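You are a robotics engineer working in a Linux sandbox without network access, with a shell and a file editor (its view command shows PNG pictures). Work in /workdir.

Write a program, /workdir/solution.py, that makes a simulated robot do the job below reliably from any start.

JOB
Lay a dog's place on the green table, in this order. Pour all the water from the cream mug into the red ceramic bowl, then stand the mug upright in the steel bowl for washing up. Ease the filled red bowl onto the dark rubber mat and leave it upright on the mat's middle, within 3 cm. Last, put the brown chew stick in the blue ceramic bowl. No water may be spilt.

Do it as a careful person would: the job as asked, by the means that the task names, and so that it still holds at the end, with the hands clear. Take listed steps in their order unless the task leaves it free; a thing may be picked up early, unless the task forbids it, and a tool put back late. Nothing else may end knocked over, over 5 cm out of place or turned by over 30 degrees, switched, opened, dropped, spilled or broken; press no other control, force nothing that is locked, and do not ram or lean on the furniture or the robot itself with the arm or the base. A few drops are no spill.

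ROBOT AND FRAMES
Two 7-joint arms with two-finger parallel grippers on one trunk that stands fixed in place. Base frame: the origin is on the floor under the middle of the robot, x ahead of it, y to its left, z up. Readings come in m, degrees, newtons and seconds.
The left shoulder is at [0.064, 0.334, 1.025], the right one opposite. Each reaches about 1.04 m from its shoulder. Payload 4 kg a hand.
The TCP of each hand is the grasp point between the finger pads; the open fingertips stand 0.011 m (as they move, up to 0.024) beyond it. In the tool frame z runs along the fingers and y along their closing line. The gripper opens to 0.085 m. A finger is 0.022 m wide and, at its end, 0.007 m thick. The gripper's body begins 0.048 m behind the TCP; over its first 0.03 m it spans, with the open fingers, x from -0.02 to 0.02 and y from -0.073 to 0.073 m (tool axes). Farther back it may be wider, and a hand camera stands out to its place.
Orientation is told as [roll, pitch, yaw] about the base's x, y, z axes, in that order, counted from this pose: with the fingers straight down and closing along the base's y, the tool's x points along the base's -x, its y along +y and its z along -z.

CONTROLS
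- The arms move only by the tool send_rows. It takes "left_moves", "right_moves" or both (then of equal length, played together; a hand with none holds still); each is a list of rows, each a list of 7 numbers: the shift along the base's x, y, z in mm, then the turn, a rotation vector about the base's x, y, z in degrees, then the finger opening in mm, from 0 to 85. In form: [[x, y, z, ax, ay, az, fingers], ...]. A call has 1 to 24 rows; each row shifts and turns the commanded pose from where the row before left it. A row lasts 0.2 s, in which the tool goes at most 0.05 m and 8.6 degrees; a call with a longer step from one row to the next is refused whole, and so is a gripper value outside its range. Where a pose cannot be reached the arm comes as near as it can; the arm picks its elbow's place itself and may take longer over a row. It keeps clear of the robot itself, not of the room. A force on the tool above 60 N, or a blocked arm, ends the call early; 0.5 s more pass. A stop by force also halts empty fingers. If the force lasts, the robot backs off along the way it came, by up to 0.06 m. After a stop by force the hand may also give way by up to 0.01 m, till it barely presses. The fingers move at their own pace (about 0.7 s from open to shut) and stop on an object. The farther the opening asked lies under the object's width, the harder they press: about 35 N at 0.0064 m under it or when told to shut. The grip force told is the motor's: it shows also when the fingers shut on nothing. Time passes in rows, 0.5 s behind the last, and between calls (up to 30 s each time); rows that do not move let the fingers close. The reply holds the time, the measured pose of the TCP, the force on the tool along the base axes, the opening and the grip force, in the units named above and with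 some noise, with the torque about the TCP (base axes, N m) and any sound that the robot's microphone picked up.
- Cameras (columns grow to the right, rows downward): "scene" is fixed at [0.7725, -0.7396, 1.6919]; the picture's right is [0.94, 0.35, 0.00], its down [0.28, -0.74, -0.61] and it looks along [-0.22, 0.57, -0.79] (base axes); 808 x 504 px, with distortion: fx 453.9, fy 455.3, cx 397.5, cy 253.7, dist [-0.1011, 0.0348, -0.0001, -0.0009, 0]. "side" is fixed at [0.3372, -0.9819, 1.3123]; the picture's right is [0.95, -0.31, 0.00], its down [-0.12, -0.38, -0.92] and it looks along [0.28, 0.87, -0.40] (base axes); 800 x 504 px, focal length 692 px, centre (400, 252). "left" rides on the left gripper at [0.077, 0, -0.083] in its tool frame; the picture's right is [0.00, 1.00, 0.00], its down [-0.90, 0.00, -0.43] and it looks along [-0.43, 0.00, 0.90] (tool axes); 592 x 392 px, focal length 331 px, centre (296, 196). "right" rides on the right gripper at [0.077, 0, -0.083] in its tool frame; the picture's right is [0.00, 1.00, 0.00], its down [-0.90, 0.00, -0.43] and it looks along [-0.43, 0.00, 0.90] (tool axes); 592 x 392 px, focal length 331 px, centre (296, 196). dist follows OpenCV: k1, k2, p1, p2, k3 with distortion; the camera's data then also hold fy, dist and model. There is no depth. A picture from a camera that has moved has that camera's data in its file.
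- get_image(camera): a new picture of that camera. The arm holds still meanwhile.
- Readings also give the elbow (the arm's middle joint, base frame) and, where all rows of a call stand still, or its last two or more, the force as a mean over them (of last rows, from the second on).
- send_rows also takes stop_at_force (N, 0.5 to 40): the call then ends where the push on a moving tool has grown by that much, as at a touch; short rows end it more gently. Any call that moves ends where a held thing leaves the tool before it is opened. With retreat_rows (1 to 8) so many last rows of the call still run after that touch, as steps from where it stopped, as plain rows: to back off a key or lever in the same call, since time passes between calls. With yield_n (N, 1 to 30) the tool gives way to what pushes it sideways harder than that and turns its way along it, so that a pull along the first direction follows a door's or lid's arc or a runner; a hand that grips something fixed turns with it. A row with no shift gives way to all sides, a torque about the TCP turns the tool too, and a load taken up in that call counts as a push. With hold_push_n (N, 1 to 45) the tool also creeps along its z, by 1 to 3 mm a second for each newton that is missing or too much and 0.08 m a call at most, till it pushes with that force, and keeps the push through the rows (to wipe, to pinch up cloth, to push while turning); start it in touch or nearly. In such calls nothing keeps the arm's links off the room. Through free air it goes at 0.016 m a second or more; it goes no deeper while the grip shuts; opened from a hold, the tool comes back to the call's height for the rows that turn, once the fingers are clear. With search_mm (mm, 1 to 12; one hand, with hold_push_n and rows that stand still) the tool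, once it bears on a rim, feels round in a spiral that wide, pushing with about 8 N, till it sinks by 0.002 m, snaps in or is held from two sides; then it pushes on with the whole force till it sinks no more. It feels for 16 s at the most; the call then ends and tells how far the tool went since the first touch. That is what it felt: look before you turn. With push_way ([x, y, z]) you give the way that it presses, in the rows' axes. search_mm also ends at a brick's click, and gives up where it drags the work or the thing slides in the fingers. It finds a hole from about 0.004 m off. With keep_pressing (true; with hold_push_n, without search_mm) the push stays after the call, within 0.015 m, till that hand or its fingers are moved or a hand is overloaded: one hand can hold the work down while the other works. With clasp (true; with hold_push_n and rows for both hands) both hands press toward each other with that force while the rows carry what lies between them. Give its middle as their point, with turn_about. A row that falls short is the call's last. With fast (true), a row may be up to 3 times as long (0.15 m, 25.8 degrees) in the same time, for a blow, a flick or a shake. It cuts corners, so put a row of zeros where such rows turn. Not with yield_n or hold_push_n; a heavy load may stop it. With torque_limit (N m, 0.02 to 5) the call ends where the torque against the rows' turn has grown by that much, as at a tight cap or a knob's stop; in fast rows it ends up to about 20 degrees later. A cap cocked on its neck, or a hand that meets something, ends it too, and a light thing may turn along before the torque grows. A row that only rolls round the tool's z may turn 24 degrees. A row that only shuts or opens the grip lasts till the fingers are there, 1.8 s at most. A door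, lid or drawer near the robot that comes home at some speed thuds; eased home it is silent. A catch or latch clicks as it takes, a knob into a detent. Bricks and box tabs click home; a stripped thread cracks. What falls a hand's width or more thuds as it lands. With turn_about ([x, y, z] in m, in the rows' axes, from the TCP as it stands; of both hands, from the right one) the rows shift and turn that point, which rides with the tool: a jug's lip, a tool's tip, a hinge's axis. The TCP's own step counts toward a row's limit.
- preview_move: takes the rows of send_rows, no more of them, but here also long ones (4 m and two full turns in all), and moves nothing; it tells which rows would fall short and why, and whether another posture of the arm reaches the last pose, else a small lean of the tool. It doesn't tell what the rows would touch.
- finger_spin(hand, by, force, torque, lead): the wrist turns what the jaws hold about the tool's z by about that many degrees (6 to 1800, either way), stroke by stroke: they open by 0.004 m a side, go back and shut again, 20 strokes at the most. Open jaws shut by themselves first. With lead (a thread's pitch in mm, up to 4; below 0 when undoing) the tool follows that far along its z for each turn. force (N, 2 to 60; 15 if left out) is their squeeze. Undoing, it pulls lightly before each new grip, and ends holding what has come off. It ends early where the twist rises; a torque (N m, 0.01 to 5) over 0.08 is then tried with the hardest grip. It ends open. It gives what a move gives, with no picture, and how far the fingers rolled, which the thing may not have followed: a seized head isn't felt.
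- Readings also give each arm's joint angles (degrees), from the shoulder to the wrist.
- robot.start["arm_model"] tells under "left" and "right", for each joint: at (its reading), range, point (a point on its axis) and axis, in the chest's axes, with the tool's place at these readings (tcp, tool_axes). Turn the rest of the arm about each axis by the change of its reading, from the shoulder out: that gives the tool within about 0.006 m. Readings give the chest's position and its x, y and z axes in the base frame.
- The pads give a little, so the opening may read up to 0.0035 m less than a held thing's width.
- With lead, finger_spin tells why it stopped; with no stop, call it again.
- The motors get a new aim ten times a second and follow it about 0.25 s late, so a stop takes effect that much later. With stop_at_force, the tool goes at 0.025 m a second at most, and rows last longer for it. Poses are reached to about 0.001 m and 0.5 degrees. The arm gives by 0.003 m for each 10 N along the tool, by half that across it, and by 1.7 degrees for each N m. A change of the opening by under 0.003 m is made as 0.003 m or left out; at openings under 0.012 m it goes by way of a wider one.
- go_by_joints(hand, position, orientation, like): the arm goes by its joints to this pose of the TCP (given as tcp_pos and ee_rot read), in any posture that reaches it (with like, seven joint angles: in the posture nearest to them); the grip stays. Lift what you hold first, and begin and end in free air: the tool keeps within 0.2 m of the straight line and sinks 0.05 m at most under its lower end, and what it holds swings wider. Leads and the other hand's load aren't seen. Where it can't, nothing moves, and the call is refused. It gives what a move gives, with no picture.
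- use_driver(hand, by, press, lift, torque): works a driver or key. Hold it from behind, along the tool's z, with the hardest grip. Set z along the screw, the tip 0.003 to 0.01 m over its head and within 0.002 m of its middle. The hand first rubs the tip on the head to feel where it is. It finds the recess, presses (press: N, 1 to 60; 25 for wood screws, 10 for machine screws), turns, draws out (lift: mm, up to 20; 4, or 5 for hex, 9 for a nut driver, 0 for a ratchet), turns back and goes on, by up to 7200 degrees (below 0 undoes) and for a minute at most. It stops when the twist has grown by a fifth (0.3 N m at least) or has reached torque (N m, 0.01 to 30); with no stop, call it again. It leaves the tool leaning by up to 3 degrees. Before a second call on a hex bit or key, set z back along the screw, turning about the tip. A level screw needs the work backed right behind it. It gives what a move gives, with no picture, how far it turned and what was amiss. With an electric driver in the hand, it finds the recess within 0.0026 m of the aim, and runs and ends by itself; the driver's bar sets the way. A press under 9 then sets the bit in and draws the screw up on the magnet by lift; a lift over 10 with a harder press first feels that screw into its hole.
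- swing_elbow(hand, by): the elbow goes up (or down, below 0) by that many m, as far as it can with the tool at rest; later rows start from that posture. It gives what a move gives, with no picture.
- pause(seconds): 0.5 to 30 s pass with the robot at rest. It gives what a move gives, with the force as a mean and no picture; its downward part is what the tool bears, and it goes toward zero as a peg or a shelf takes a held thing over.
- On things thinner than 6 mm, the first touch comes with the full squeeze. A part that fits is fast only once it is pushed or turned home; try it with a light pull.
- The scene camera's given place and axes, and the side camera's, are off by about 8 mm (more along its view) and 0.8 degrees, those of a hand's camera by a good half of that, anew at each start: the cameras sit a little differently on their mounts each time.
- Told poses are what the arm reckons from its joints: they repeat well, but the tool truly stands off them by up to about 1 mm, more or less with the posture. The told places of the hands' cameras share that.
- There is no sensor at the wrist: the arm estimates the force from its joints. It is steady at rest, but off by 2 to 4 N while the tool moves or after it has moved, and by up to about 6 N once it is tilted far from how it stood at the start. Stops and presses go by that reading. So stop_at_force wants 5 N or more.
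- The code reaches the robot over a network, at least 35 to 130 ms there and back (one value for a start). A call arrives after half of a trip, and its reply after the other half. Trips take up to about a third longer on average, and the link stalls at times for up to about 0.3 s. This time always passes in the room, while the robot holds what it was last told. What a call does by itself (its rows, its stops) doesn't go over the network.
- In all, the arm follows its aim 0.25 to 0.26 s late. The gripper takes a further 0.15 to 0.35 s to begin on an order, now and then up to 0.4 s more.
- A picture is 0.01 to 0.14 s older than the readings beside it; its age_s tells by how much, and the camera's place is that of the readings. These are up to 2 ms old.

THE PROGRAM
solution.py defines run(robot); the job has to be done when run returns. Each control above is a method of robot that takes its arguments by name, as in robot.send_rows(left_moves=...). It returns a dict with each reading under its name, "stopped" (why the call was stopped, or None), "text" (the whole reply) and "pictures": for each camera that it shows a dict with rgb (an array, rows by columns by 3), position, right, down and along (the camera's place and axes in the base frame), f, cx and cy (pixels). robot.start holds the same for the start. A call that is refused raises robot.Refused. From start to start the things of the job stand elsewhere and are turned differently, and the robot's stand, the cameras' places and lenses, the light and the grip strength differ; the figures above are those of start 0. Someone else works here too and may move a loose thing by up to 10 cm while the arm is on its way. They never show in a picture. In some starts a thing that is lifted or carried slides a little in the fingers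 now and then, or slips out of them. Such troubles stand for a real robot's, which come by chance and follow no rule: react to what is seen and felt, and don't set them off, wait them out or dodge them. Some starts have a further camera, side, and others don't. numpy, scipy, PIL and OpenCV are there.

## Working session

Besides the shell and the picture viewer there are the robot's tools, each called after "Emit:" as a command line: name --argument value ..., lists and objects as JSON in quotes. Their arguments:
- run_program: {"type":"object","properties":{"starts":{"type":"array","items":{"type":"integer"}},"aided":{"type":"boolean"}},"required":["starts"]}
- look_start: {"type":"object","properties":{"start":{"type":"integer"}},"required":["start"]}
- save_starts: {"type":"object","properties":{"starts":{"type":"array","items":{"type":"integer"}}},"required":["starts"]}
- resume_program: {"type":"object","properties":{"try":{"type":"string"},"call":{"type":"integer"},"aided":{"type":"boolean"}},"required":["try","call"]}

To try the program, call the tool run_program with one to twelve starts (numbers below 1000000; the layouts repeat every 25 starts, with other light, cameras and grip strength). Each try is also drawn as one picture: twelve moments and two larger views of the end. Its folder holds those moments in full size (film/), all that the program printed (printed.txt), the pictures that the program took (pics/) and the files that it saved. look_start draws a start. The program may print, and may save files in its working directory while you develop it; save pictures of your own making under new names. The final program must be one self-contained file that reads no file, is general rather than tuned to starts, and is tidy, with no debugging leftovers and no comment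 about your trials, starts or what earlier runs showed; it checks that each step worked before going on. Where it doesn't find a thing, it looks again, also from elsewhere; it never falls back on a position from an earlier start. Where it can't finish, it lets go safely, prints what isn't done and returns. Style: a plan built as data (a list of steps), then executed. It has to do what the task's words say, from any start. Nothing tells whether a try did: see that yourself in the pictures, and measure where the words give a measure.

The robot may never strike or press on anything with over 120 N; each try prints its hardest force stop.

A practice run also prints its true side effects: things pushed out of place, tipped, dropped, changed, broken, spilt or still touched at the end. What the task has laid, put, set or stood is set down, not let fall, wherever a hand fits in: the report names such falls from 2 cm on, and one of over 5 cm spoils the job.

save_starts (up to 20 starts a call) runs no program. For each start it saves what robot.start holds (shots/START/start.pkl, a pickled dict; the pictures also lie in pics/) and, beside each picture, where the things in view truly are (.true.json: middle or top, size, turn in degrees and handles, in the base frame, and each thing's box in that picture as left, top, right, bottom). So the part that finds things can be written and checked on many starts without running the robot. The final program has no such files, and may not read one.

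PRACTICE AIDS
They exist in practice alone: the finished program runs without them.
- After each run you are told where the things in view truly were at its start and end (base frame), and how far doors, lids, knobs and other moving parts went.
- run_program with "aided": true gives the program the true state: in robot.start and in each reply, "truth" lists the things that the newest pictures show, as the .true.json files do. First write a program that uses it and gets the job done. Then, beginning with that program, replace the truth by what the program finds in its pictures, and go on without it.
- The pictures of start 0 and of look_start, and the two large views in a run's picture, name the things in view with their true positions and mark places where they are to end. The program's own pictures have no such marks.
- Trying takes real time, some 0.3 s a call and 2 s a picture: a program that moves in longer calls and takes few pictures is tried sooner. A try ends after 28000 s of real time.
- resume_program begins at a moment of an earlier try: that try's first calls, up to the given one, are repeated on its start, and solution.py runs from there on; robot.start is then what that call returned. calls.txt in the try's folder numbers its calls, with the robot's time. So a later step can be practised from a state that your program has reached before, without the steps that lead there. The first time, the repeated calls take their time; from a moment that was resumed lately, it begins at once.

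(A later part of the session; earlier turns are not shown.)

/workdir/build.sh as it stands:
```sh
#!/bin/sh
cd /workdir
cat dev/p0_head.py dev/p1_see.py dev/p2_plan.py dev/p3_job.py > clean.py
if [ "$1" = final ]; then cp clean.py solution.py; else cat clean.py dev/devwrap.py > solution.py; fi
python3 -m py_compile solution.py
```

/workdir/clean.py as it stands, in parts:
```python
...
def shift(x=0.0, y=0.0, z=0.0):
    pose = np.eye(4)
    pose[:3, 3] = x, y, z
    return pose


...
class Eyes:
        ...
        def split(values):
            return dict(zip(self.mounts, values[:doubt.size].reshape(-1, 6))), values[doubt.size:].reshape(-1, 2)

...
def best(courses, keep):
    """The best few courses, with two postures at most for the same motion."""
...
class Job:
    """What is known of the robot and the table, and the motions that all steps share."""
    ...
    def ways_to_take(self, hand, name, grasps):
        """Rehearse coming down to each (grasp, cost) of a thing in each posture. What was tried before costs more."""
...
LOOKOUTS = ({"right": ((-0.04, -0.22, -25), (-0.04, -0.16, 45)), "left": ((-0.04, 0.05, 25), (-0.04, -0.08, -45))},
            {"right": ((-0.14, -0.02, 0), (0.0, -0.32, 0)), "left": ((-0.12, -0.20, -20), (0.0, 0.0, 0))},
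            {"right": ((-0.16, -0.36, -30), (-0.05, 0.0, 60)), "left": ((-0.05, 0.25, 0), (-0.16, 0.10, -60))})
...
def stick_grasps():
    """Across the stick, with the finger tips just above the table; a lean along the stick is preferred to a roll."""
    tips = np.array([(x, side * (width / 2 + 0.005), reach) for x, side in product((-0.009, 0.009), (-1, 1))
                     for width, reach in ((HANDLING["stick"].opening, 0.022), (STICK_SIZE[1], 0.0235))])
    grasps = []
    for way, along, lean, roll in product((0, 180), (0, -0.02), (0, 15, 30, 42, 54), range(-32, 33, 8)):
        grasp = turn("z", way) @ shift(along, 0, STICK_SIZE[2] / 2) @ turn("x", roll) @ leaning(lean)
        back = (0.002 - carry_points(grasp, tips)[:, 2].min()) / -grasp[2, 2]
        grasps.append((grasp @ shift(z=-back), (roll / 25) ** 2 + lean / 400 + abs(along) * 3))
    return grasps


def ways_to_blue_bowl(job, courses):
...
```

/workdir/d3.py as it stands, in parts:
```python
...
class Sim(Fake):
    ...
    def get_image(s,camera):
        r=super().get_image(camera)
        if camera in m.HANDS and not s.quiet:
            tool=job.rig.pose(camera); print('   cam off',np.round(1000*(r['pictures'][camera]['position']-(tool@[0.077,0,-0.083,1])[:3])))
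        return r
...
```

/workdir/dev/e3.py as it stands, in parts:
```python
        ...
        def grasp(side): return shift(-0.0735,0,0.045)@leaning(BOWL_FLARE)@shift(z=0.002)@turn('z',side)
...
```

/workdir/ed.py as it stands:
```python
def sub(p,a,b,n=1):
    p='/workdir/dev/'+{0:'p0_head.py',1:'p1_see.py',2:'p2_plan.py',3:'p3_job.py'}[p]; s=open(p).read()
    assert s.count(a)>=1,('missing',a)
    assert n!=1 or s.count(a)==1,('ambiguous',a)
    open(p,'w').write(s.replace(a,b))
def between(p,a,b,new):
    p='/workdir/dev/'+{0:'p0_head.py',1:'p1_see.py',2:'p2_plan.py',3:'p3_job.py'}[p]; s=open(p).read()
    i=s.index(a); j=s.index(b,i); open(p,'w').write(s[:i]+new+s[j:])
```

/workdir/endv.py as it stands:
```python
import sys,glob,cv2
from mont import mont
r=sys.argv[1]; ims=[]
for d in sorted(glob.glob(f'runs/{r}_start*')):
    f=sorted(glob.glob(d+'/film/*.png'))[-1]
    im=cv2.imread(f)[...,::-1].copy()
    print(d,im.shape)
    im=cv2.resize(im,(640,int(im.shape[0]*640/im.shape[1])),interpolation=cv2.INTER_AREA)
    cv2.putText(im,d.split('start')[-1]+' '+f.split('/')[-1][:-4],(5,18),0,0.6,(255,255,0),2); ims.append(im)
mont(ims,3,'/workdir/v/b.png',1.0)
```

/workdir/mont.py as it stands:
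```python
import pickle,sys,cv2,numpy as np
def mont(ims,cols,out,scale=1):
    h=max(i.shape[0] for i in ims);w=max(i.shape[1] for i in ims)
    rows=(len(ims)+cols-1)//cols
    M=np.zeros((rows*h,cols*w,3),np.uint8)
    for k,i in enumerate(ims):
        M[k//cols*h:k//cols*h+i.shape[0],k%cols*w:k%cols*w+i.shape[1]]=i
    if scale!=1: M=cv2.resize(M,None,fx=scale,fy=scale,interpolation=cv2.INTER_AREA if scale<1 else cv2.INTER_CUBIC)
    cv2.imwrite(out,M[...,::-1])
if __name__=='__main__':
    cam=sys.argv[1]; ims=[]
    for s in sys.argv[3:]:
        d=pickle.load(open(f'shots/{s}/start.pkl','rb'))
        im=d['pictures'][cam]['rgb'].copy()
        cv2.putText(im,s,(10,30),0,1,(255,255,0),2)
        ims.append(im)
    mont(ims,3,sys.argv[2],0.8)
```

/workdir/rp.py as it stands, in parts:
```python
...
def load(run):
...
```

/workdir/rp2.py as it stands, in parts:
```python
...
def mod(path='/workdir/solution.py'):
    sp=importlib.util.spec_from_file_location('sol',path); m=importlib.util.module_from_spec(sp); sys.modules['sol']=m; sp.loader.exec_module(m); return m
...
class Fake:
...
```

```bash
cd /workdir && python3 - <<'E'
from ed import *
sub(3,'''        grasps.append((grasp @ shift(z=-back), (roll / 25) ** 2 + lean / 400 + abs(along) * 3))
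''','''        shallow = abs(roll) > 20    # the upper finger then barely reaches down to the stick
        grasps.append((grasp @ shift(z=-back), abs(roll) / 40 + 0.4 * shallow + lean / 400 + abs(along) * 3))
''')
E
./build.sh final; cp old/final_v4.py solution.py
cat > t5.py <<'E'
import sys,glob,io,contextlib,numpy as np
from rp2 import mod,Fake
def at(f,d,first): f.pics=[p for p in sorted(glob.glob(d+'/pics/*.png')) if int(p.split('/')[-1][:3])>=first]
def quiet(fn,*a):
    with contextlib.redirect_stdout(io.StringIO()): return fn(*a)
m=mod('/workdir/clean.py')
for run,start,firsts in (('038','50111',(46,80,118,144,170,196,225)),('029','20818',(45,)),('029','21022',(48,)),('038','50319',(52,))):
    f=Fake(run,start); job=m.Job(f); quiet(m.survey_table,job); job.eyes.fallen.add('mug')
    for first in firsts:
        at(f,f'runs/{run}_start{start}',first); print(start,first,'missing',quiet(job.survey,m.LOOKOUTS[0]))
f=Fake('038','50801'); job=m.Job(f); quiet(m.survey_table,job); job.eyes.fallen.add('red bowl')
for first in (75,120,159,227):
    at(f,'runs/038_start50801',first); print(50801,first,'missing',quiet(job.survey,m.LOOKOUTS[0]))
cs=[x for h in m.HANDS for x in m.ways_to_blue_bowl(job,m.best(job.ways_to_take(h,'stick',m.stick_grasps()),40))]
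for b in m.best(cs,60)[::10]: print(b.arm.hand,'ease %.2f cost %.2f roll %.0f'%(b.ease,b.cost,np.degrees(np.arcsin(abs(b.grasp[2,1])))))
E
python3 t5.py; diff old/final_v4.py clean.py; awk 'length>120' clean.py; python3 -m pyflakes clean.py 2>/dev/null
```

```text
50111 46 missing ['mug']
50111 80 missing ['mug']
50111 118 missing ['mug']
50111 144 missing ['mug']
50111 170 missing ['mug']
50111 196 missing ['mug']
50111 225 missing ['mug']
20818 45 missing []
21022 48 missing []
50319 52 missing []
50801 75 missing []
50801 120 missing []
50801 159 missing []
50801 227 missing []
right ease 0.46 cost 0.44 roll 16
right ease 0.29 cost 0.45 roll 16
right ease 0.64 cost 1.05 roll 24
right ease 0.58 cost 1.03 roll 24
right ease 0.40 cost 1.11 roll 24
right ease 0.12 cost 1.22 roll 32
577c577
<         self.places, self.stays, self.past_stays = {}, {}, []
---
>         self.places, self.stays, self.past_stays, self.fallen = {}, {}, [], set()
663a664,667
>     def may_have_tipped(self, name, sightings):
>         """A vessel that has fallen counts as upright only if some view shows most of its upright outline."""
>         return name in self.fallen and name in VESSELS and max(seen.share for seen in sightings) < 0.58
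> 
673c677,678
<             if sightings := self.locate(name, views):
---
>             sightings = self.locate(name, views)
>             if sightings and not self.may_have_tipped(name, sightings):
1035,1037c1040,1041
<     @property
<     def spoilt(self):
<         """Whether the thing has slid or tipped too far in the fingers. A turn about its own axis does no harm."""
---
>     def check(self):
>         """The thing may not have slid or tipped far in the fingers. A turn about its own axis does no harm."""
1040c1044,1045
<         return distance(before, now) > slide or tilt_of(self.first_grasp @ np.linalg.inv(self.grasp)) > tilt
---
>         if distance(before, now) > slide or tilt_of(self.first_grasp @ np.linalg.inv(self.grasp)) > tilt:
>             raise Setback(f"the {self.name} is sliding out of the fingers")
1232a1238
>         self.hold.check()
1271,1273c1277,1279
<             if target and hold.spoilt:
<                 raise Setback(f"the {hold.name} is sliding out of the fingers")
<             seen = target and self.watch(target, planned, view)
---
>             if target:
>                 hold.check()
>                 seen = self.watch(target, planned, view)
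1297a1304,1305
>         if not self.still_held():
>             self.eyes.fallen.add(hold.name)
1347c1355
<     raise Impossible("nowhere to be seen: " + ", ".join(missing))
---
>     raise Impossible("tipped over or nowhere to be seen: " + ", ".join(missing))
1500c1508,1509
<         grasps.append((grasp @ shift(z=-back), abs(roll) / 40 + lean / 400 + abs(along) * 3))
---
>         shallow = abs(roll) > 20    # the upper finger then barely reaches down to the stick
>         grasps.append((grasp @ shift(z=-back), abs(roll) / 40 + 0.4 * shallow + lean / 400 + abs(along) * 3))
```

```bash
cd /workdir && ./build.sh final && cp solution.py old/final_v5.py
```

```text
(no output)
```

Emit:
run_program --starts '[50111,50319,50801]'

```text
start 50111: the program ran to its end; ended at 332 s after 185 calls; force stops 0; side effects: none; picture: runs/041_start50111/film.png
truly, at the start (base frame, m): mug middle [0.426, -0.039, 0.847], turned 0.0 degrees; dog bowl middle [0.597, -0.163, 0.822], turned -84.0 degrees; dog bowl middle [0.73, 0.16, 0.824], turned 180.0 degrees; counter mat middle [0.51, 0.14, 0.801], turned -90.0 degrees; chew stick middle [0.752, -0.194, 0.807], turned -115.0 degrees; dog bowl middle [0.779, -0.018, 0.822], turned -174.0 degrees; coat mask pail handle middle [0.579, 0.335, 0.937], turned to 42.3 degrees (shut -100.0, open 100.0); coat mask pail middle [0.565, 0.37, 0.856], turned -158.0 degrees
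truly, at the end (base frame, m): mug middle [0.74, 0.169, 0.851], turned 44.0 degrees; dog bowl middle [0.513, 0.139, 0.824], turned -87.0 degrees; dog bowl middle [0.73, 0.16, 0.824], turned 180.0 degrees; counter mat middle [0.51, 0.14, 0.801], turned -90.0 degrees; chew stick middle [0.779, -0.017, 0.824], turned -145.0 degrees; dog bowl middle [0.779, -0.018, 0.822], turned -174.0 degrees; bath front flap middle [0.328, -0.641, 0.801], turned to -0.0 degrees (shut 0.0, open 88.0); coat mask pail handle middle [0.579, 0.335, 0.937], turned to 42.3 degrees (shut -100.0, open 100.0)
truly, parts that move: coat mask pail handle turns from -100 (shut) to 100 (open) degrees: 42.3 at the start, 42.3 to 42.3 on the way, 42.3 at the end; bath front flap turns from 0 (shut) to 88 (open) degrees: -0 at the start, -0 to -0 on the way, -0 at the end; coat balm pail handle turns from -100 (shut) to 100 (open) degrees: 100 at the start, 100 to 100 on the way, 100 at the end
look over the table with the hands clear
pour the water into the red bowl
stand the mug in the steel bowl
look over the table with the hands clear
ease the red bowl onto the mat
look over the table with the hands clear
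put the stick in the blue bowl
look over the table with the hands clear
the dog's place is laid

start 50319: the program ran to its end; ended at 345 s after 178 calls; force stops 0; side effects: none; picture: runs/041_start50319/film.png
truly, at the start (base frame, m): mug middle [0.456, -0.165, 0.847], turned -47.0 degrees; dog bowl middle [0.62, -0.046, 0.822], turned 180.0 degrees; dog bowl middle [0.73, 0.204, 0.824], turned 180.0 degrees; counter mat middle [0.51, 0.184, 0.801], turned -90.0 degrees; chew stick middle [0.88, -0.094, 0.807], turned -21.0 degrees; dog bowl middle [0.8, 0.034, 0.822], turned 180.0 degrees; coat mask pail handle middle [0.579, 0.379, 0.937], turned to 42.3 degrees (shut -100.0, open 100.0)
truly, at the end (base frame, m): mug middle [0.741, 0.212, 0.851], turned 34.0 degrees; dog bowl middle [0.512, 0.182, 0.824], turned -179.0 degrees; dog bowl middle [0.73, 0.204, 0.824], turned 180.0 degrees; counter mat middle [0.51, 0.184, 0.801], turned -90.0 degrees; chew stick middle [0.8, 0.034, 0.824], turned -21.0 degrees; dog bowl middle [0.8, 0.034, 0.822], turned 180.0 degrees; coat mask pail handle middle [0.579, 0.379, 0.937], turned to 42.3 degrees (shut -100.0, open 100.0); bath front flap middle [0.328, -0.591, 0.801], turned to -0.0 degrees (shut 0.0, open 88.0)
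truly, parts that move: coat mask pail handle turns from -100 (shut) to 100 (open) degrees: 42.3 at the start, 42.3 to 42.3 on the way, 42.3 at the end; bath front flap turns from 0 (shut) to 88 (open) degrees: -0 at the start, -0 to -0 on the way, -0 at the end; coat balm pail handle turns from -100 (shut) to 100 (open) degrees: 100 at the start, 100 to 100 on the way, 100 at the end
look over the table with the hands clear
pour the water into the red bowl
stand the mug in the steel bowl
look over the table with the hands clear
ease the red bowl onto the mat
look over the table with the hands clear
put the stick in the blue bowl
look over the table with the hands clear
the dog's place is laid

start 50801: the program ran to its end; ended at 423 s after 205 calls; force stops 0; side effects: none; picture: runs/041_start50801/film.png
truly, at the start (base frame, m): mug middle [0.406, -0.036, 0.847], turned -85.0 degrees; dog bowl middle [0.589, -0.088, 0.822], turned -56.0 degrees; dog bowl middle [0.705, 0.19, 0.824], turned 180.0 degrees; counter mat middle [0.485, 0.17, 0.801], turned -90.0 degrees; chew stick middle [0.832, -0.172, 0.807], turned 65.0 degrees; dog bowl middle [0.822, -0.014, 0.822], turned 96.0 degrees; coat mask pail handle middle [0.554, 0.365, 0.937], turned to 42.3 degrees (shut -100.0, open 100.0); coat mask pail middle [0.54, 0.4, 0.856], turned -158.0 degrees; folding grooming table middle [0.623, 0.19, 0.4], turned 180.0 degrees
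truly, at the end (base frame, m): mug middle [0.721, 0.179, 0.851], turned -26.0 degrees; dog bowl middle [0.488, 0.168, 0.824], turned -53.0 degrees; dog bowl middle [0.705, 0.19, 0.824], turned 180.0 degrees; counter mat middle [0.485, 0.17, 0.801], turned -90.0 degrees; chew stick middle [0.823, -0.015, 0.825], turned 44.0 degrees; dog bowl middle [0.822, -0.014, 0.822], turned 96.0 degrees; coat mask pail handle middle [0.554, 0.365, 0.937], turned to 42.3 degrees (shut -100.0, open 100.0); bath front flap middle [0.378, -0.541, 0.801], turned to -0.0 degrees (shut 0.0, open 88.0)
truly, parts that move: coat mask pail handle turns from -100 (shut) to 100 (open) degrees: 42.3 at the start, 42.3 to 42.3 on the way, 42.3 at the end; bath front flap turns from 0 (shut) to 88 (open) degrees: -0 at the start, -0 to -0 on the way, -0 at the end; coat balm pail handle turns from -100 (shut) to 100 (open) degrees: 100 at the start, 100 to 100 on the way, 100 at the end
look over the table with the hands clear
pour the water into the red bowl
stand the mug in the steel bowl
look over the table with the hands clear
ease the red bowl onto the mat
look over the table with the hands clear
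put the stick in the blue bowl
  setback: the stick has been moved
look over the table with the hands clear
put the stick in the blue bowl
look over the table with the hands clear
the dog's place is laid
```

Emit:
resume_program --try "038_start50111" --call 0

```text
refused: call: 1 to 208 in that try
```

```bash
cd /workdir && python3 - <<'E'
import pickle,numpy as np
s=pickle.load(open('shots/50111/start.pkl','rb'))
def plain(x):
    if isinstance(x,dict): return {k:plain(v) for k,v in x.items()}
    return np.asarray(x).tolist()
extra={k:plain(s[k]) for k in ('arm_model','chest axes','chest position')}
open('solution.py','w').write(open('clean.py').read()+f'''

_run = run
def run(robot):
    start = {{**{extra!r}, **robot.start}}
    start["pictures"] = {{c: robot.get_image(camera=c)["pictures"][c] for c in ("scene", "right", "left", "side")}}
    class Proxy:
        Refused = robot.Refused
        def __getattr__(s, name): return getattr(robot, name)
    Proxy.start = start
    _run(Proxy())
''')
E
```

```text
(no output)
```

Emit:
resume_program --try "038_start50111" --call 2

```text
start 50111: the program ran to its end; ended at 405 s after 222 calls; force stops 0; side effects: none; picture: runs/042_start50111/film.png
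truly, at the start (base frame, m): mug middle [0.426, -0.039, 0.847], turned 0.0 degrees; dog bowl middle [0.597, -0.163, 0.822], turned -84.0 degrees; dog bowl middle [0.73, 0.16, 0.824], turned 180.0 degrees; counter mat middle [0.51, 0.14, 0.801], turned -90.0 degrees; chew stick middle [0.752, -0.194, 0.807], turned -115.0 degrees; dog bowl middle [0.779, -0.018, 0.822], turned -174.0 degrees; coat mask pail handle middle [0.579, 0.335, 0.937], turned to 42.3 degrees (shut -100.0, open 100.0); coat mask pail middle [0.565, 0.37, 0.856], turned -158.0 degrees
truly, at the end (base frame, m): mug middle [0.739, 0.166, 0.851], turned 49.0 degrees; dog bowl middle [0.513, 0.141, 0.824], turned -90.0 degrees; dog bowl middle [0.73, 0.16, 0.824], turned 180.0 degrees; counter mat middle [0.51, 0.14, 0.801], turned -90.0 degrees; chew stick middle [0.78, -0.019, 0.824], turned -145.0 degrees; dog bowl middle [0.779, -0.018, 0.822], turned -174.0 degrees; bath front flap middle [0.328, -0.641, 0.801], turned to -0.0 degrees (shut 0.0, open 88.0); coat mask pail handle middle [0.579, 0.335, 0.937], turned to 42.3 degrees (shut -100.0, open 100.0)
truly, parts that move: coat mask pail handle turns from -100 (shut) to 100 (open) degrees: 42.3 at the start, 42.3 to 42.3 on the way, 42.3 at the end; bath front flap turns from 0 (shut) to 88 (open) degrees: -0 at the start, -0 to -0 on the way, -0 at the end; coat balm pail handle turns from -100 (shut) to 100 (open) degrees: 100 at the start, 100 to 100 on the way, 100 at the end
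look over the table with the hands clear
pour the water into the red bowl
  setback: the mug is sliding out of the fingers
look over the table with the hands clear
pour the water into the red bowl
stand the mug in the steel bowl
look over the table with the hands clear
ease the red bowl onto the mat
look over the table with the hands clear
put the stick in the blue bowl
look over the table with the hands clear
the dog's place is laid
```

```bash
cd /workdir && cp old/final_v5.py solution.py; ls runs | tail -2
```

```text
041_start50801
042_start50111
```

Emit:
run_program --starts '[60003,60106,60207,60308,60409,60512,60613,60714,60818,60920,61021,61124]'

```text
start 60003: the program ran to its end; ended at 341 s after 173 calls; force stops 0; side effects: none; picture: runs/043_start60003/film.png
truly, at the start (base frame, m): mug middle [0.482, -0.279, 0.847], turned 21.0 degrees; dog bowl middle [0.67, -0.201, 0.822], turned 180.0 degrees; dog bowl middle [0.821, 0.044, 0.824], turned 5.0 degrees; counter mat middle [0.56, 0.029, 0.801], turned -90.0 degrees; chew stick middle [0.876, -0.269, 0.807], turned 2.0 degrees; dog bowl middle [0.857, -0.144, 0.822], turned -174.0 degrees; coat mask pail handle middle [0.629, 0.224, 0.937], turned to 42.3 degrees (shut -100.0, open 100.0)
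truly, at the end (base frame, m): mug middle [0.834, 0.047, 0.851], turned 21.0 degrees; dog bowl middle [0.56, 0.029, 0.824], turned 180.0 degrees; dog bowl middle [0.821, 0.044, 0.824], turned 5.0 degrees; counter mat middle [0.56, 0.029, 0.801], turned -90.0 degrees; chew stick middle [0.859, -0.142, 0.824], turned 3.0 degrees; dog bowl middle [0.858, -0.144, 0.822], turned -174.0 degrees; bath front flap middle [0.378, -0.591, 0.801], turned to -0.0 degrees (shut 0.0, open 88.0)
truly, parts that move: coat mask pail handle turns from -100 (shut) to 100 (open) degrees: 42.3 at the start, 42.3 to 42.3 on the way, 42.3 at the end; bath front flap turns from 0 (shut) to 88 (open) degrees: -0 at the start, -0 to -0 on the way, -0 at the end; coat balm pail handle turns from -100 (shut) to 100 (open) degrees: 100 at the start, 100 to 100 on the way, 100 at the end
look over the table with the hands clear
pour the water into the red bowl
stand the mug in the steel bowl
look over the table with the hands clear
ease the red bowl onto the mat
look over the table with the hands clear
put the stick in the blue bowl
look over the table with the hands clear
the dog's place is laid

start 60106: the program ran to its end; ended at 358 s after 184 calls; force stops 0; side effects: none; picture: runs/043_start60106/film.png
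truly, at the start (base frame, m): mug middle [0.5, -0.267, 0.847], turned 150.0 degrees; dog bowl middle [0.67, -0.176, 0.822], turned 180.0 degrees; dog bowl middle [0.78, 0.074, 0.824], turned 180.0 degrees; counter mat middle [0.56, 0.054, 0.801], turned -90.0 degrees; chew stick middle [0.9, -0.276, 0.807], turned -140.0 degrees; dog bowl middle [0.888, -0.134, 0.822], turned 96.0 degrees; coat mask pail handle middle [0.629, 0.249, 0.937], turned to 42.3 degrees (shut -100.0, open 100.0); coat mask pail middle [0.615, 0.284, 0.856], turned -158.0 degrees; folding grooming table middle [0.698, 0.074, 0.4], turned 180.0 degrees
truly, at the end (base frame, m): mug middle [0.769, 0.078, 0.851], turned 150.0 degrees; dog bowl middle [0.559, 0.053, 0.824], turned 180.0 degrees; dog bowl middle [0.78, 0.074, 0.824], turned 180.0 degrees; counter mat middle [0.56, 0.054, 0.801], turned -90.0 degrees; chew stick middle [0.889, -0.135, 0.824], turned -155.0 degrees; dog bowl middle [0.888, -0.134, 0.822], turned 96.0 degrees; bath front flap middle [0.378, -0.541, 0.801], turned to -0.0 degrees (shut 0.0, open 88.0)
truly, parts that move: coat mask pail handle turns from -100 (shut) to 100 (open) degrees: 42.3 at the start, 42.3 to 42.3 on the way, 42.3 at the end; bath front flap turns from 0 (shut) to 88 (open) degrees: -0 at the start, -0 to -0 on the way, -0 at the end; coat balm pail handle turns from -100 (shut) to 100 (open) degrees: 100 at the start, 100 to 100 on the way, 100 at the end
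look over the table with the hands clear
pour the water into the red bowl
stand the mug in the steel bowl
look over the table with the hands clear
ease the red bowl onto the mat
look over the table with the hands clear
put the stick in the blue bowl
look over the table with the hands clear
the dog's place is laid

start 60207: the program ran to its end; ended at 412 s after 208 calls; force stops 0; side effects: none; picture: runs/043_start60207/film.png
truly, at the start (base frame, m): mug middle [0.441, -0.283, 0.847], turned 15.0 degrees; dog bowl middle [0.62, -0.186, 0.822], turned 180.0 degrees; dog bowl middle [0.702, 0.062, 0.824], turned -94.0 degrees; counter mat middle [0.51, 0.044, 0.801], turned -90.0 degrees; chew stick middle [0.82, -0.254, 0.807], turned -167.0 degrees; dog bowl middle [0.862, -0.127, 0.822], turned 8.0 degrees; coat mask pail handle middle [0.579, 0.239, 0.937], turned to 42.3 degrees (shut -100.0, open 100.0); coat mask pail middle [0.565, 0.274, 0.856], turned -158.0 degrees; folding grooming table middle [0.648, 0.064, 0.4], turned 180.0 degrees
truly, at the end (base frame, m): mug middle [0.711, 0.071, 0.851], turned 44.0 degrees; dog bowl middle [0.511, 0.047, 0.824], turned -175.0 degrees; dog bowl middle [0.702, 0.062, 0.824], turned -94.0 degrees; counter mat middle [0.506, 0.05, 0.801], turned -89.0 degrees; chew stick middle [0.861, -0.127, 0.824], turned -167.0 degrees; dog bowl middle [0.862, -0.128, 0.822], turned 9.0 degrees; bath front flap middle [0.328, -0.591, 0.801], turned to -0.0 degrees (shut 0.0, open 88.0)
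truly, parts that move: coat mask pail handle turns from -100 (shut) to 100 (open) degrees: 42.3 at the start, 42.3 to 42.3 on the way, 42.3 at the end; bath front flap turns from 0 (shut) to 88 (open) degrees: -0 at the start, -0 to -0 on the way, -0 at the end; coat balm pail handle turns from -100 (shut) to 100 (open) degrees: 100 at the start, 100 to 100 on the way, 100 at the end
look over the table with the hands clear
pour the water into the red bowl
stand the mug in the steel bowl
look over the table with the hands clear
ease the red bowl onto the mat
  setback: the red bowl is sliding out of the fingers
look over the table with the hands clear
ease the red bowl onto the mat
look over the table with the hands clear
put the stick in the blue bowl
look over the table with the hands clear
the dog's place is laid

start 60308: the program ran to its end; ended at 338 s after 177 calls; force stops 0; side effects: none; picture: runs/043_start60308/film.png
truly, at the start (base frame, m): mug middle [0.381, -0.231, 0.847], turned -135.0 degrees; dog bowl middle [0.542, -0.11, 0.822], turned 180.0 degrees; dog bowl middle [0.652, 0.14, 0.824], turned 180.0 degrees; counter mat middle [0.432, 0.12, 0.801], turned -90.0 degrees; chew stick middle [0.684, -0.217, 0.807], turned 126.0 degrees; dog bowl middle [0.773, -0.028, 0.822], turned 90.0 degrees; coat mask pail handle middle [0.501, 0.315, 0.937], turned to 42.3 degrees (shut -100.0, open 100.0); coat mask pail middle [0.487, 0.35, 0.856], turned -158.0 degrees; folding grooming table middle [0.57, 0.14, 0.4], turned 180.0 degrees
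truly, at the end (base frame, m): mug middle [0.659, 0.129, 0.851], turned -60.0 degrees; dog bowl middle [0.43, 0.122, 0.824], turned -175.0 degrees; dog bowl middle [0.652, 0.14, 0.824], turned 180.0 degrees; counter mat middle [0.432, 0.12, 0.801], turned -90.0 degrees; chew stick middle [0.773, -0.028, 0.825], turned 156.0 degrees; dog bowl middle [0.773, -0.028, 0.822], turned 90.0 degrees; coat mask pail handle middle [0.501, 0.315, 0.937], turned to 42.3 degrees (shut -100.0, open 100.0); bath front flap middle [0.378, -0.591, 0.801], turned to -0.0 degrees (shut 0.0, open 88.0)
truly, parts that move: coat mask pail handle turns from -100 (shut) to 100 (open) degrees: 42.3 at the start, 42.3 to 42.3 on the way, 42.3 at the end; bath front flap turns from 0 (shut) to 88 (open) degrees: -0 at the start, -0 to -0 on the way, -0 at the end; coat balm pail handle turns from -100 (shut) to 100 (open) degrees: 100 at the start, 100 to 100 on the way, 100 at the end
look over the table with the hands clear
pour the water into the red bowl
stand the mug in the steel bowl
look over the table with the hands clear
ease the red bowl onto the mat
look over the table with the hands clear
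put the stick in the blue bowl
look over the table with the hands clear
the dog's place is laid

start 60409: the program ran to its end; ended at 495 s after 248 calls; force stops 0; side effects: none; picture: runs/043_start60409/film.png
truly, at the start (base frame, m): mug middle [0.458, -0.092, 0.847], turned 148.0 degrees; dog bowl middle [0.62, -0.061, 0.822], turned -180.0 degrees; dog bowl middle [0.73, 0.189, 0.824], turned -180.0 degrees; counter mat middle [0.51, 0.169, 0.801], turned -90.0 degrees; chew stick middle [0.819, -0.149, 0.807], turned 16.0 degrees; dog bowl middle [0.8, 0.019, 0.822], turned -180.0 degrees; coat mask pail handle middle [0.579, 0.364, 0.937], turned to 42.3 degrees (shut -100.0, open 100.0); coat mask pail middle [0.565, 0.399, 0.856], turned -158.0 degrees; folding grooming table middle [0.648, 0.189, 0.4], turned -180.0 degrees
truly, at the end (base frame, m): mug middle [0.717, 0.195, 0.851], turned 151.0 degrees; dog bowl middle [0.513, 0.168, 0.824], turned -175.0 degrees; dog bowl middle [0.73, 0.189, 0.824], turned -180.0 degrees; counter mat middle [0.51, 0.169, 0.801], turned -90.0 degrees; chew stick middle [0.799, 0.021, 0.824], turned 16.0 degrees; dog bowl middle [0.8, 0.019, 0.822], turned -180.0 degrees; bath front flap middle [0.328, -0.591, 0.801], turned to -0.0 degrees (shut 0.0, open 88.0); coat mask pail handle middle [0.579, 0.364, 0.937], turned to 42.3 degrees (shut -100.0, open 100.0)
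truly, parts that move: coat mask pail handle turns from -100 (shut) to 100 (open) degrees: 42.3 at the start, 42.3 to 42.3 on the way, 42.3 at the end; bath front flap turns from 0 (shut) to 88 (open) degrees: -0 at the start, -0 to -0 on the way, -0 at the end; coat balm pail handle turns from -100 (shut) to 100 (open) degrees: 100 at the start, 100 to 100 on the way, 100 at the end
look over the table with the hands clear
pour the water into the red bowl
stand the mug in the steel bowl
  setback: the mug is sliding out of the fingers
look over the table with the hands clear
stand the mug in the steel bowl
  setback: stopped in row 6 (left hand): the held thing left the tool; the commanded pose is now the measured one
look over the table with the hands clear
stand the mug in the steel bowl
look over the table with the hands clear
ease the red bowl onto the mat
look over the table with the hands clear
put the stick in the blue bowl
look over the table with the hands clear
the dog's place is laid

start 60512: the program ran to its end; ended at 348 s after 185 calls; force stops 0; side effects: none; picture: runs/043_start60512/film.png
truly, at the start (base frame, m): mug middle [0.375, -0.043, 0.847], turned 179.0 degrees; dog bowl middle [0.56, -0.06, 0.822], turned 180.0 degrees; dog bowl middle [0.67, 0.19, 0.824], turned 180.0 degrees; counter mat middle [0.416, 0.159, 0.801], turned -7.0 degrees; chew stick middle [0.748, -0.145, 0.807], turned -89.0 degrees; dog bowl middle [0.74, 0.02, 0.822], turned 180.0 degrees; coat mask pail handle middle [0.519, 0.365, 0.937], turned to 42.3 degrees (shut -100.0, open 100.0)
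truly, at the end (base frame, m): mug middle [0.665, 0.179, 0.851], turned -121.0 degrees; dog bowl middle [0.415, 0.163, 0.824], turned -175.0 degrees; dog bowl middle [0.67, 0.19, 0.824], turned 180.0 degrees; counter mat middle [0.416, 0.159, 0.801], turned -7.0 degrees; chew stick middle [0.741, 0.019, 0.824], turned -89.0 degrees; dog bowl middle [0.74, 0.02, 0.822], turned 180.0 degrees; coat mask pail handle middle [0.519, 0.365, 0.937], turned to 42.3 degrees (shut -100.0, open 100.0); bath front flap middle [0.328, -0.541, 0.801], turned to -0.0 degrees (shut 0.0, open 88.0); coat mask pail middle [0.505, 0.4, 0.856], turned -158.0 degrees
truly, parts that move: coat mask pail handle turns from -100 (shut) to 100 (open) degrees: 42.3 at the start, 42.3 to 42.3 on the way, 42.3 at the end; bath front flap turns from 0 (shut) to 88 (open) degrees: -0 at the start, -0 to -0 on the way, -0 at the end; coat balm pail handle turns from -100 (shut) to 100 (open) degrees: 100 at the start, 100 to 100 on the way, 100 at the end
look over the table with the hands clear
pour the water into the red bowl
stand the mug in the steel bowl
look over the table with the hands clear
ease the red bowl onto the mat
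look over the table with the hands clear
put the stick in the blue bowl
look over the table with the hands clear
the dog's place is laid

start 60613: the program ran to its end; ended at 415 s after 205 calls; force stops 0; side effects: none; picture: runs/043_start60613/film.png
truly, at the start (base frame, m): mug middle [0.423, -0.12, 0.847], turned 176.0 degrees; dog bowl middle [0.578, -0.16, 0.822], turned 180.0 degrees; dog bowl middle [0.703, 0.083, 0.824], turned 74.0 degrees; counter mat middle [0.468, 0.07, 0.801], turned -90.0 degrees; chew stick middle [0.786, -0.283, 0.807], turned 71.0 degrees; dog bowl middle [0.743, -0.107, 0.822], turned -1.0 degrees; coat mask pail handle middle [0.537, 0.265, 0.937], turned to 42.3 degrees (shut -100.0, open 100.0); coat mask pail middle [0.523, 0.3, 0.856], turned -158.0 degrees; folding grooming table middle [0.606, 0.09, 0.4], turned 180.0 degrees
truly, at the end (base frame, m): mug middle [0.69, 0.082, 0.851], turned 176.0 degrees; dog bowl middle [0.469, 0.069, 0.824], turned -175.0 degrees; dog bowl middle [0.703, 0.083, 0.824], turned 74.0 degrees; counter mat middle [0.468, 0.07, 0.801], turned -90.0 degrees; chew stick middle [0.743, -0.107, 0.824], turned 32.0 degrees; dog bowl middle [0.743, -0.107, 0.822], turned -1.0 degrees; bath front flap middle [0.378, -0.641, 0.801], turned to -0.0 degrees (shut 0.0, open 88.0); coat mask pail handle middle [0.537, 0.265, 0.937], turned to 42.3 degrees (shut -100.0, open 100.0)
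truly, parts that move: coat mask pail handle turns from -100 (shut) to 100 (open) degrees: 42.3 at the start, 42.3 to 42.3 on the way, 42.3 at the end; bath front flap turns from 0 (shut) to 88 (open) degrees: -0 at the start, -0 to -0 on the way, -0 at the end; coat balm pail handle turns from -100 (shut) to 100 (open) degrees: 100 at the start, 100 to 100 on the way, 100 at the end
look over the table with the hands clear
pour the water into the red bowl
stand the mug in the steel bowl
look over the table with the hands clear
ease the red bowl onto the mat
look over the table with the hands clear
put the stick in the blue bowl
  setback: the stick has been moved
look over the table with the hands clear
put the stick in the blue bowl
look over the table with the hands clear
the dog's place is laid

start 60714: the program ran to its end; ended at 439 s after 210 calls; force stops 0; side effects: none; picture: runs/043_start60714/film.png
truly, at the start (base frame, m): mug middle [0.449, 0.062, 0.847], turned -147.0 degrees; dog bowl middle [0.62, 0.057, 0.822], turned 180.0 degrees; dog bowl middle [0.73, 0.307, 0.824], turned 180.0 degrees; counter mat middle [0.51, 0.287, 0.801], turned -90.0 degrees; chew stick middle [0.76, -0.062, 0.807], turned 40.0 degrees; dog bowl middle [0.854, 0.107, 0.822], turned 77.0 degrees
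truly, at the end (base frame, m): mug middle [0.719, 0.301, 0.851], turned -155.0 degrees; dog bowl middle [0.51, 0.288, 0.824], turned -175.0 degrees; dog bowl middle [0.73, 0.307, 0.824], turned 180.0 degrees; counter mat middle [0.51, 0.287, 0.801], turned -90.0 degrees; chew stick middle [0.855, 0.107, 0.824], turned 42.0 degrees; dog bowl middle [0.854, 0.107, 0.822], turned 77.0 degrees; coat mask pail handle middle [0.579, 0.482, 0.937], turned to 42.3 degrees (shut -100.0, open 100.0); bath front flap middle [0.328, -0.541, 0.801], turned to -0.0 degrees (shut 0.0, open 88.0)
truly, parts that move: bath front flap turns from 0 (shut) to 88 (open) degrees: -0 at the start, -0 to -0 on the way, -0 at the end; coat mask pail handle turns from -100 (shut) to 100 (open) degrees: 42.3 at the start, 42.3 to 42.3 on the way, 42.3 at the end; coat balm pail handle turns from -100 (shut) to 100 (open) degrees: 100 at the start, 100 to 100 on the way, 100 at the end
look over the table with the hands clear
pour the water into the red bowl
stand the mug in the steel bowl
look over the table with the hands clear
ease the red bowl onto the mat
  setback: the red bowl is sliding out of the fingers
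look over the table with the hands clear
ease the red bowl onto the mat
look over the table with the hands clear
put the stick in the blue bowl
look over the table with the hands clear
the dog's place is laid

start 60818: the program ran to its end; ended at 350 s after 186 calls; force stops 0; side effects: none; picture: runs/043_start60818/film.png
truly, at the start (base frame, m): mug middle [0.384, -0.18, 0.847], turned 180.0 degrees; dog bowl middle [0.544, -0.246, 0.822], turned -94.0 degrees; dog bowl middle [0.682, 0.09, 0.824], turned 180.0 degrees; counter mat middle [0.462, 0.07, 0.801], turned -90.0 degrees; chew stick middle [0.659, -0.066, 0.807], turned -90.0 degrees; dog bowl middle [0.787, -0.112, 0.822], turned -108.0 degrees; coat mask pail handle middle [0.531, 0.265, 0.937], turned to 42.3 degrees (shut -100.0, open 100.0); coat mask pail middle [0.517, 0.3, 0.856], turned -158.0 degrees; folding grooming table middle [0.6, 0.09, 0.4], turned 180.0 degrees
truly, at the end (base frame, m): mug middle [0.672, 0.089, 0.851], turned -180.0 degrees; dog bowl middle [0.46, 0.07, 0.824], turned -95.0 degrees; dog bowl middle [0.682, 0.09, 0.824], turned 180.0 degrees; counter mat middle [0.462, 0.07, 0.801], turned -90.0 degrees; chew stick middle [0.787, -0.113, 0.824], turned -120.0 degrees; dog bowl middle [0.787, -0.112, 0.822], turned -108.0 degrees; bath front flap middle [0.328, -0.641, 0.801], turned to -0.0 degrees (shut 0.0, open 88.0); coat mask pail handle middle [0.531, 0.265, 0.937], turned to 42.3 degrees (shut -100.0, open 100.0)
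truly, parts that move: coat mask pail handle turns from -100 (shut) to 100 (open) degrees: 42.3 at the start, 42.3 to 42.3 on the way, 42.3 at the end; bath front flap turns from 0 (shut) to 88 (open) degrees: -0 at the start, -0 to -0 on the way, -0 at the end; coat balm pail handle turns from -100 (shut) to 100 (open) degrees: 100 at the start, 100 to 100 on the way, 100 at the end
look over the table with the hands clear
pour the water into the red bowl
stand the mug in the steel bowl
look over the table with the hands clear
ease the red bowl onto the mat
look over the table with the hands clear
put the stick in the blue bowl
look over the table with the hands clear
the dog's place is laid

start 60920: the program ran to its end; ended at 333 s after 179 calls; force stops 0; side effects: none; picture: runs/043_start60920/film.png
truly, at the start (base frame, m): mug middle [0.457, -0.168, 0.847], turned 103.0 degrees; dog bowl middle [0.616, -0.146, 0.822], turned -176.0 degrees; dog bowl middle [0.728, 0.136, 0.824], turned 81.0 degrees; counter mat middle [0.508, 0.088, 0.801], turned -85.0 degrees; chew stick middle [0.79, -0.198, 0.807], turned 178.0 degrees; dog bowl middle [0.839, -0.073, 0.822], turned -89.0 degrees; coat mask pail handle middle [0.593, 0.315, 0.937], turned to 42.3 degrees (shut -100.0, open 100.0)
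truly, at the end (base frame, m): mug middle [0.723, 0.148, 0.851], turned 101.0 degrees; dog bowl middle [0.506, 0.087, 0.824], turned -175.0 degrees; dog bowl middle [0.728, 0.136, 0.824], turned 81.0 degrees; counter mat middle [0.508, 0.088, 0.801], turned -85.0 degrees; chew stick middle [0.839, -0.073, 0.824], turned 178.0 degrees; dog bowl middle [0.839, -0.073, 0.822], turned -89.0 degrees; shampoo bottle middle [0.19, -0.675, 0.876], turned 180.0 degrees; lid middle [0.015, -0.68, 0.928], turned 180.0 degrees
truly, parts that move: coat mask pail handle turns from -100 (shut) to 100 (open) degrees: 42.3 at the start, 42.3 to 42.3 on the way, 42.3 at the end; coat balm pail handle turns from -100 (shut) to 100 (open) degrees: 100 at the start, 100 to 100 on the way, 100 at the end; bath front flap turns from 0 (shut) to 88 (open) degrees: -0 at the start, -0 to -0 on the way, -0 at the end
look over the table with the hands clear
pour the water into the red bowl
stand the mug in the steel bowl
look over the table with the hands clear
ease the red bowl onto the mat
look over the table with the hands clear
put the stick in the blue bowl
look over the table with the hands clear
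the dog's place is laid

start 61021: the program ran to its end; ended at 325 s after 180 calls; force stops 0; side effects: none; picture: runs/043_start61021/film.png
truly, at the start (base frame, m): mug middle [0.453, -0.275, 0.847], turned 84.0 degrees; dog bowl middle [0.604, -0.267, 0.822], turned 4.0 degrees; dog bowl middle [0.73, 0.019, 0.824], turned 180.0 degrees; counter mat middle [0.51, -0.001, 0.801], turned -90.0 degrees; chew stick middle [0.832, -0.303, 0.807], turned 138.0 degrees; dog bowl middle [0.8, -0.151, 0.822], turned 180.0 degrees; coat mask pail handle middle [0.579, 0.194, 0.937], turned to 42.3 degrees (shut -100.0, open 100.0); coat mask pail middle [0.565, 0.229, 0.856], turned -158.0 degrees
truly, at the end (base frame, m): mug middle [0.721, 0.024, 0.851], turned 159.0 degrees; dog bowl middle [0.509, -0.002, 0.824], turned 5.0 degrees; dog bowl middle [0.73, 0.019, 0.824], turned 180.0 degrees; counter mat middle [0.51, -0.001, 0.801], turned -90.0 degrees; chew stick middle [0.799, -0.151, 0.824], turned 152.0 degrees; dog bowl middle [0.799, -0.151, 0.822], turned -180.0 degrees; bath front flap middle [0.328, -0.641, 0.801], turned to -0.0 degrees (shut 0.0, open 88.0)
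truly, parts that move: coat mask pail handle turns from -100 (shut) to 100 (open) degrees: 42.3 at the start, 42.3 to 42.3 on the way, 42.3 at the end; bath front flap turns from 0 (shut) to 88 (open) degrees: -0 at the start, -0 to -0 on the way, -0 at the end; coat balm pail handle turns from -100 (shut) to 100 (open) degrees: 100 at the start, 100 to 100 on the way, 100 at the end
look over the table with the hands clear
pour the water into the red bowl
stand the mug in the steel bowl
look over the table with the hands clear
ease the red bowl onto the mat
look over the table with the hands clear
put the stick in the blue bowl
look over the table with the hands clear
the dog's place is laid

start 61124: the program ran to its end; ended at 742 s after 360 calls; force stops 0; side effects: none; picture: runs/043_start61124/film.png
truly, at the start (base frame, m): mug middle [0.432, -0.127, 0.847], turned 167.0 degrees; dog bowl middle [0.62, -0.167, 0.822], turned 180.0 degrees; dog bowl middle [0.773, 0.086, 0.824], turned -92.0 degrees; counter mat middle [0.512, 0.045, 0.801], turned -175.0 degrees; chew stick middle [0.837, -0.288, 0.807], turned 151.0 degrees; dog bowl middle [0.844, -0.11, 0.822], turned -14.0 degrees; coat mask pail handle middle [0.579, 0.258, 0.937], turned to 42.3 degrees (shut -100.0, open 100.0); coat mask pail middle [0.565, 0.293, 0.856], turned -158.0 degrees
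truly, at the end (base frame, m): mug middle [0.763, 0.092, 0.851], turned 150.0 degrees; dog bowl middle [0.523, 0.032, 0.824], turned 176.0 degrees; dog bowl middle [0.773, 0.086, 0.824], turned -92.0 degrees; counter mat middle [0.512, 0.045, 0.801], turned -175.0 degrees; chew stick middle [0.844, -0.11, 0.824], turned 151.0 degrees; dog bowl middle [0.844, -0.11, 0.822], turned -14.0 degrees; bath front flap middle [0.328, -0.591, 0.801], turned to -0.0 degrees (shut 0.0, open 88.0)
truly, parts that move: coat mask pail handle turns from -100 (shut) to 100 (open) degrees: 42.3 at the start, 42.3 to 42.3 on the way, 42.3 at the end; bath front flap turns from 0 (shut) to 88 (open) degrees: -0 at the start, -0 to -0 on the way, -0 at the end; coat balm pail handle turns from -100 (shut) to 100 (open) degrees: 100 at the start, 100 to 100 on the way, 100 at the end
look over the table with the hands clear
pour the water into the red bowl
stand the mug in the steel bowl
  setback: the mug is sliding out of the fingers
look over the table with the hands clear
stand the mug in the steel bowl
look over the table with the hands clear
ease the red bowl onto the mat
  setback: the mat has been moved, perhaps by the red bowl
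look over the table with the hands clear
ease the red bowl onto the mat
  setback: the mat has been moved, perhaps by the red bowl
look over the table with the hands clear
ease the red bowl onto the mat
  setback: the mat has been moved, perhaps by the red bowl
look over the table with the hands clear
ease the red bowl onto the mat
  setback: the mat has been moved, perhaps by the red bowl
look over the table with the hands clear
ease the red bowl onto the mat
  setback: the mat has been moved, perhaps by the red bowl
look over the table with the hands clear
put the stick in the blue bowl
look over the table with the hands clear
the dog's place is laid
```

```bash
cd /workdir; awk '{printf "%s:%s ",$1,substr($4,1,2)}' runs/043_start61124/calls.txt | fold -w 200; echo; ls runs/043_start61124/pics | grep png | tr '\n' ' ' | sed 's/.png//g' | fold -w 200; python3 endv.py 043 >/dev/null
```

```text
1:go 2:go 3:ge 4:ge 5:go 6:ge 7:go 8:ge 9:go 10:go 11:ge 12:go 13:ge 14:go 15:go 16:se 17:ge 18:se 19:ge 20:se 21:ge 22:se 23:ge 24:se 25:ge 26:se 27:se 28:ge 29:se 30:ge 31:se 32:ge 33:se 34:ge 35:se
 36:ge 37:se 38:pa 39:se 40:ge 41:se 42:ge 43:ge 44:se 45:ge 46:se 47:ge 48:se 49:ge 50:se 51:se 52:se 53:se 54:se 55:go 56:ge 57:ge 58:go 59:ge 60:go 61:ge 62:go 63:go 64:ge 65:go 66:ge 67:go 68:go 6
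9:se 70:ge 71:se 72:ge 73:se 74:ge 75:se 76:ge 77:se 78:ge 79:se 80:se 81:ge 82:se 83:ge 84:se 85:ge 86:se 87:ge 88:ge 89:ge 90:se 91:se 92:se 93:se 94:se 95:go 96:ge 97:ge 98:go 99:ge 100:go 101:ge 1
02:go 103:go 104:ge 105:go 106:ge 107:go 108:go 109:se 110:se 111:ge 112:se 113:ge 114:se 115:ge 116:se 117:ge 118:se 119:ge 120:se 121:se 122:ge 123:se 124:ge 125:ge 126:se 127:se 128:se 129:se 130:s
e 131:go 132:se 133:ge 134:ge 135:go 136:ge 137:go 138:ge 139:go 140:go 141:ge 142:go 143:ge 144:go 145:go 146:se 147:se 148:ge 149:se 150:ge 151:se 152:ge 153:se 154:ge 155:se 156:ge 157:se 158:se 15
9:ge 160:se 161:ge 162:ge 163:se 164:se 165:se 166:se 167:se 168:go 169:se 170:ge 171:ge 172:go 173:ge 174:go 175:ge 176:go 177:go 178:ge 179:go 180:ge 181:go 182:go 183:se 184:se 185:ge 186:se 187:ge
 188:se 189:ge 190:se 191:ge 192:se 193:ge 194:se 195:se 196:ge 197:se 198:ge 199:ge 200:ge 201:se 202:ge 203:ge 204:ge 205:se 206:ge 207:ge 208:ge 209:se 210:ge 211:ge 212:ge 213:se 214:ge 215:ge 216
:ge 217:se 218:ge 219:ge 220:ge 221:se 222:ge 223:ge 224:ge 225:se 226:ge 227:ge 228:se 229:se 230:se 231:se 232:se 233:go 234:se 235:ge 236:ge 237:go 238:ge 239:go 240:ge 241:go 242:go 243:ge 244:go 
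245:ge 246:go 247:go 248:se 249:se 250:ge 251:se 252:ge 253:se 254:ge 255:se 256:ge 257:se 258:ge 259:se 260:se 261:ge 262:se 263:ge 264:ge 265:se 266:se 267:se 268:se 269:se 270:go 271:se 272:ge 273:
ge 274:go 275:ge 276:go 277:ge 278:go 279:go 280:ge 281:go 282:ge 283:go 284:go 285:se 286:se 287:ge 288:se 289:ge 290:se 291:ge 292:se 293:ge 294:se 295:ge 296:se 297:se 298:ge 299:se 300:ge 301:ge 3
02:se 303:se 304:se 305:se 306:se 307:go 308:se 309:ge 310:ge 311:go 312:ge 313:go 314:ge 315:go 316:go 317:ge 318:go 319:ge 320:go 321:go 322:se 323:se 324:ge 325:se 326:ge 327:se 328:ge 329:se 330:g
e 331:se 332:ge 333:se 334:se 335:ge 336:se 337:ge 338:ge 339:ge 340:se 341:ge 342:se 343:se 344:se 345:se 346:se 347:go 348:se 349:ge 350:ge 351:go 352:ge 353:go 354:ge 355:go 356:go 357:ge 358:go 35
9:ge 360:go 
000_left 000_right 000_scene 000_side 005_scene 006_side 009_right 011_right 016_left 018_left 024_left 027_left 029_left 031_left 034_left 037_left 040_left 042_left 045_left 047_left 053_left 055_le
ft 056_left 059_left 061_left 064_left 074_scene 075_side 077_right 080_right 084_left 086_left 091_left 093_left 095_left 098_left 100_left 103_left 105_left 108_left 110_left 111_scene 112_side 120_
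scene 121_side 123_right 125_right 129_left 131_left 138_right 140_right 142_right 144_right 147_right 150_right 152_right 153_scene 162_scene 163_side 165_right 167_right 171_left 173_left 179_right 
181_right 183_right 185_right 187_right 190_right 192_right 193_scene 201_scene 202_side 204_right 206_right 209_left 212_left 217_right 219_right 222_right 224_right 226_right 229_right 231_right 232
_scene 233_side 235_right 236_scene 237_side 239_right 240_scene 241_side 243_right 244_scene 245_side 247_right 248_scene 249_side 251_right 252_scene 253_side 255_right 256_scene 257_side 259_right 
260_scene 268_scene 269_side 271_right 273_right 276_left 278_left 284_right 286_right 288_right 290_right 292_right 296_right 298_right 299_scene 307_scene 308_side 310_right 312_right 315_left 317_l
eft 323_right 325_right 327_right 329_right 331_right 334_right 336_right 337_scene 345_scene 346_side 348_right 350_right 353_left 355_left 361_right 363_right 365_right 367_right 369_right 372_right
 374_right 375_scene 376_side 378_right 386_scene 387_side 389_right 391_right 394_left 396_left 
```

Emit:
save_starts --starts '[61124,60409,60207]'

```text
shots/61124: start.pkl, pics/000_scene.true.json, pics/000_right.true.json, pics/000_left.true.json, pics/000_side.true.json
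shots/60409: start.pkl, pics/000_scene.true.json, pics/000_right.true.json, pics/000_left.true.json, pics/000_side.true.json
shots/60207: start.pkl, pics/000_scene.true.json, pics/000_right.true.json, pics/000_left.true.json, pics/000_side.true.json
```

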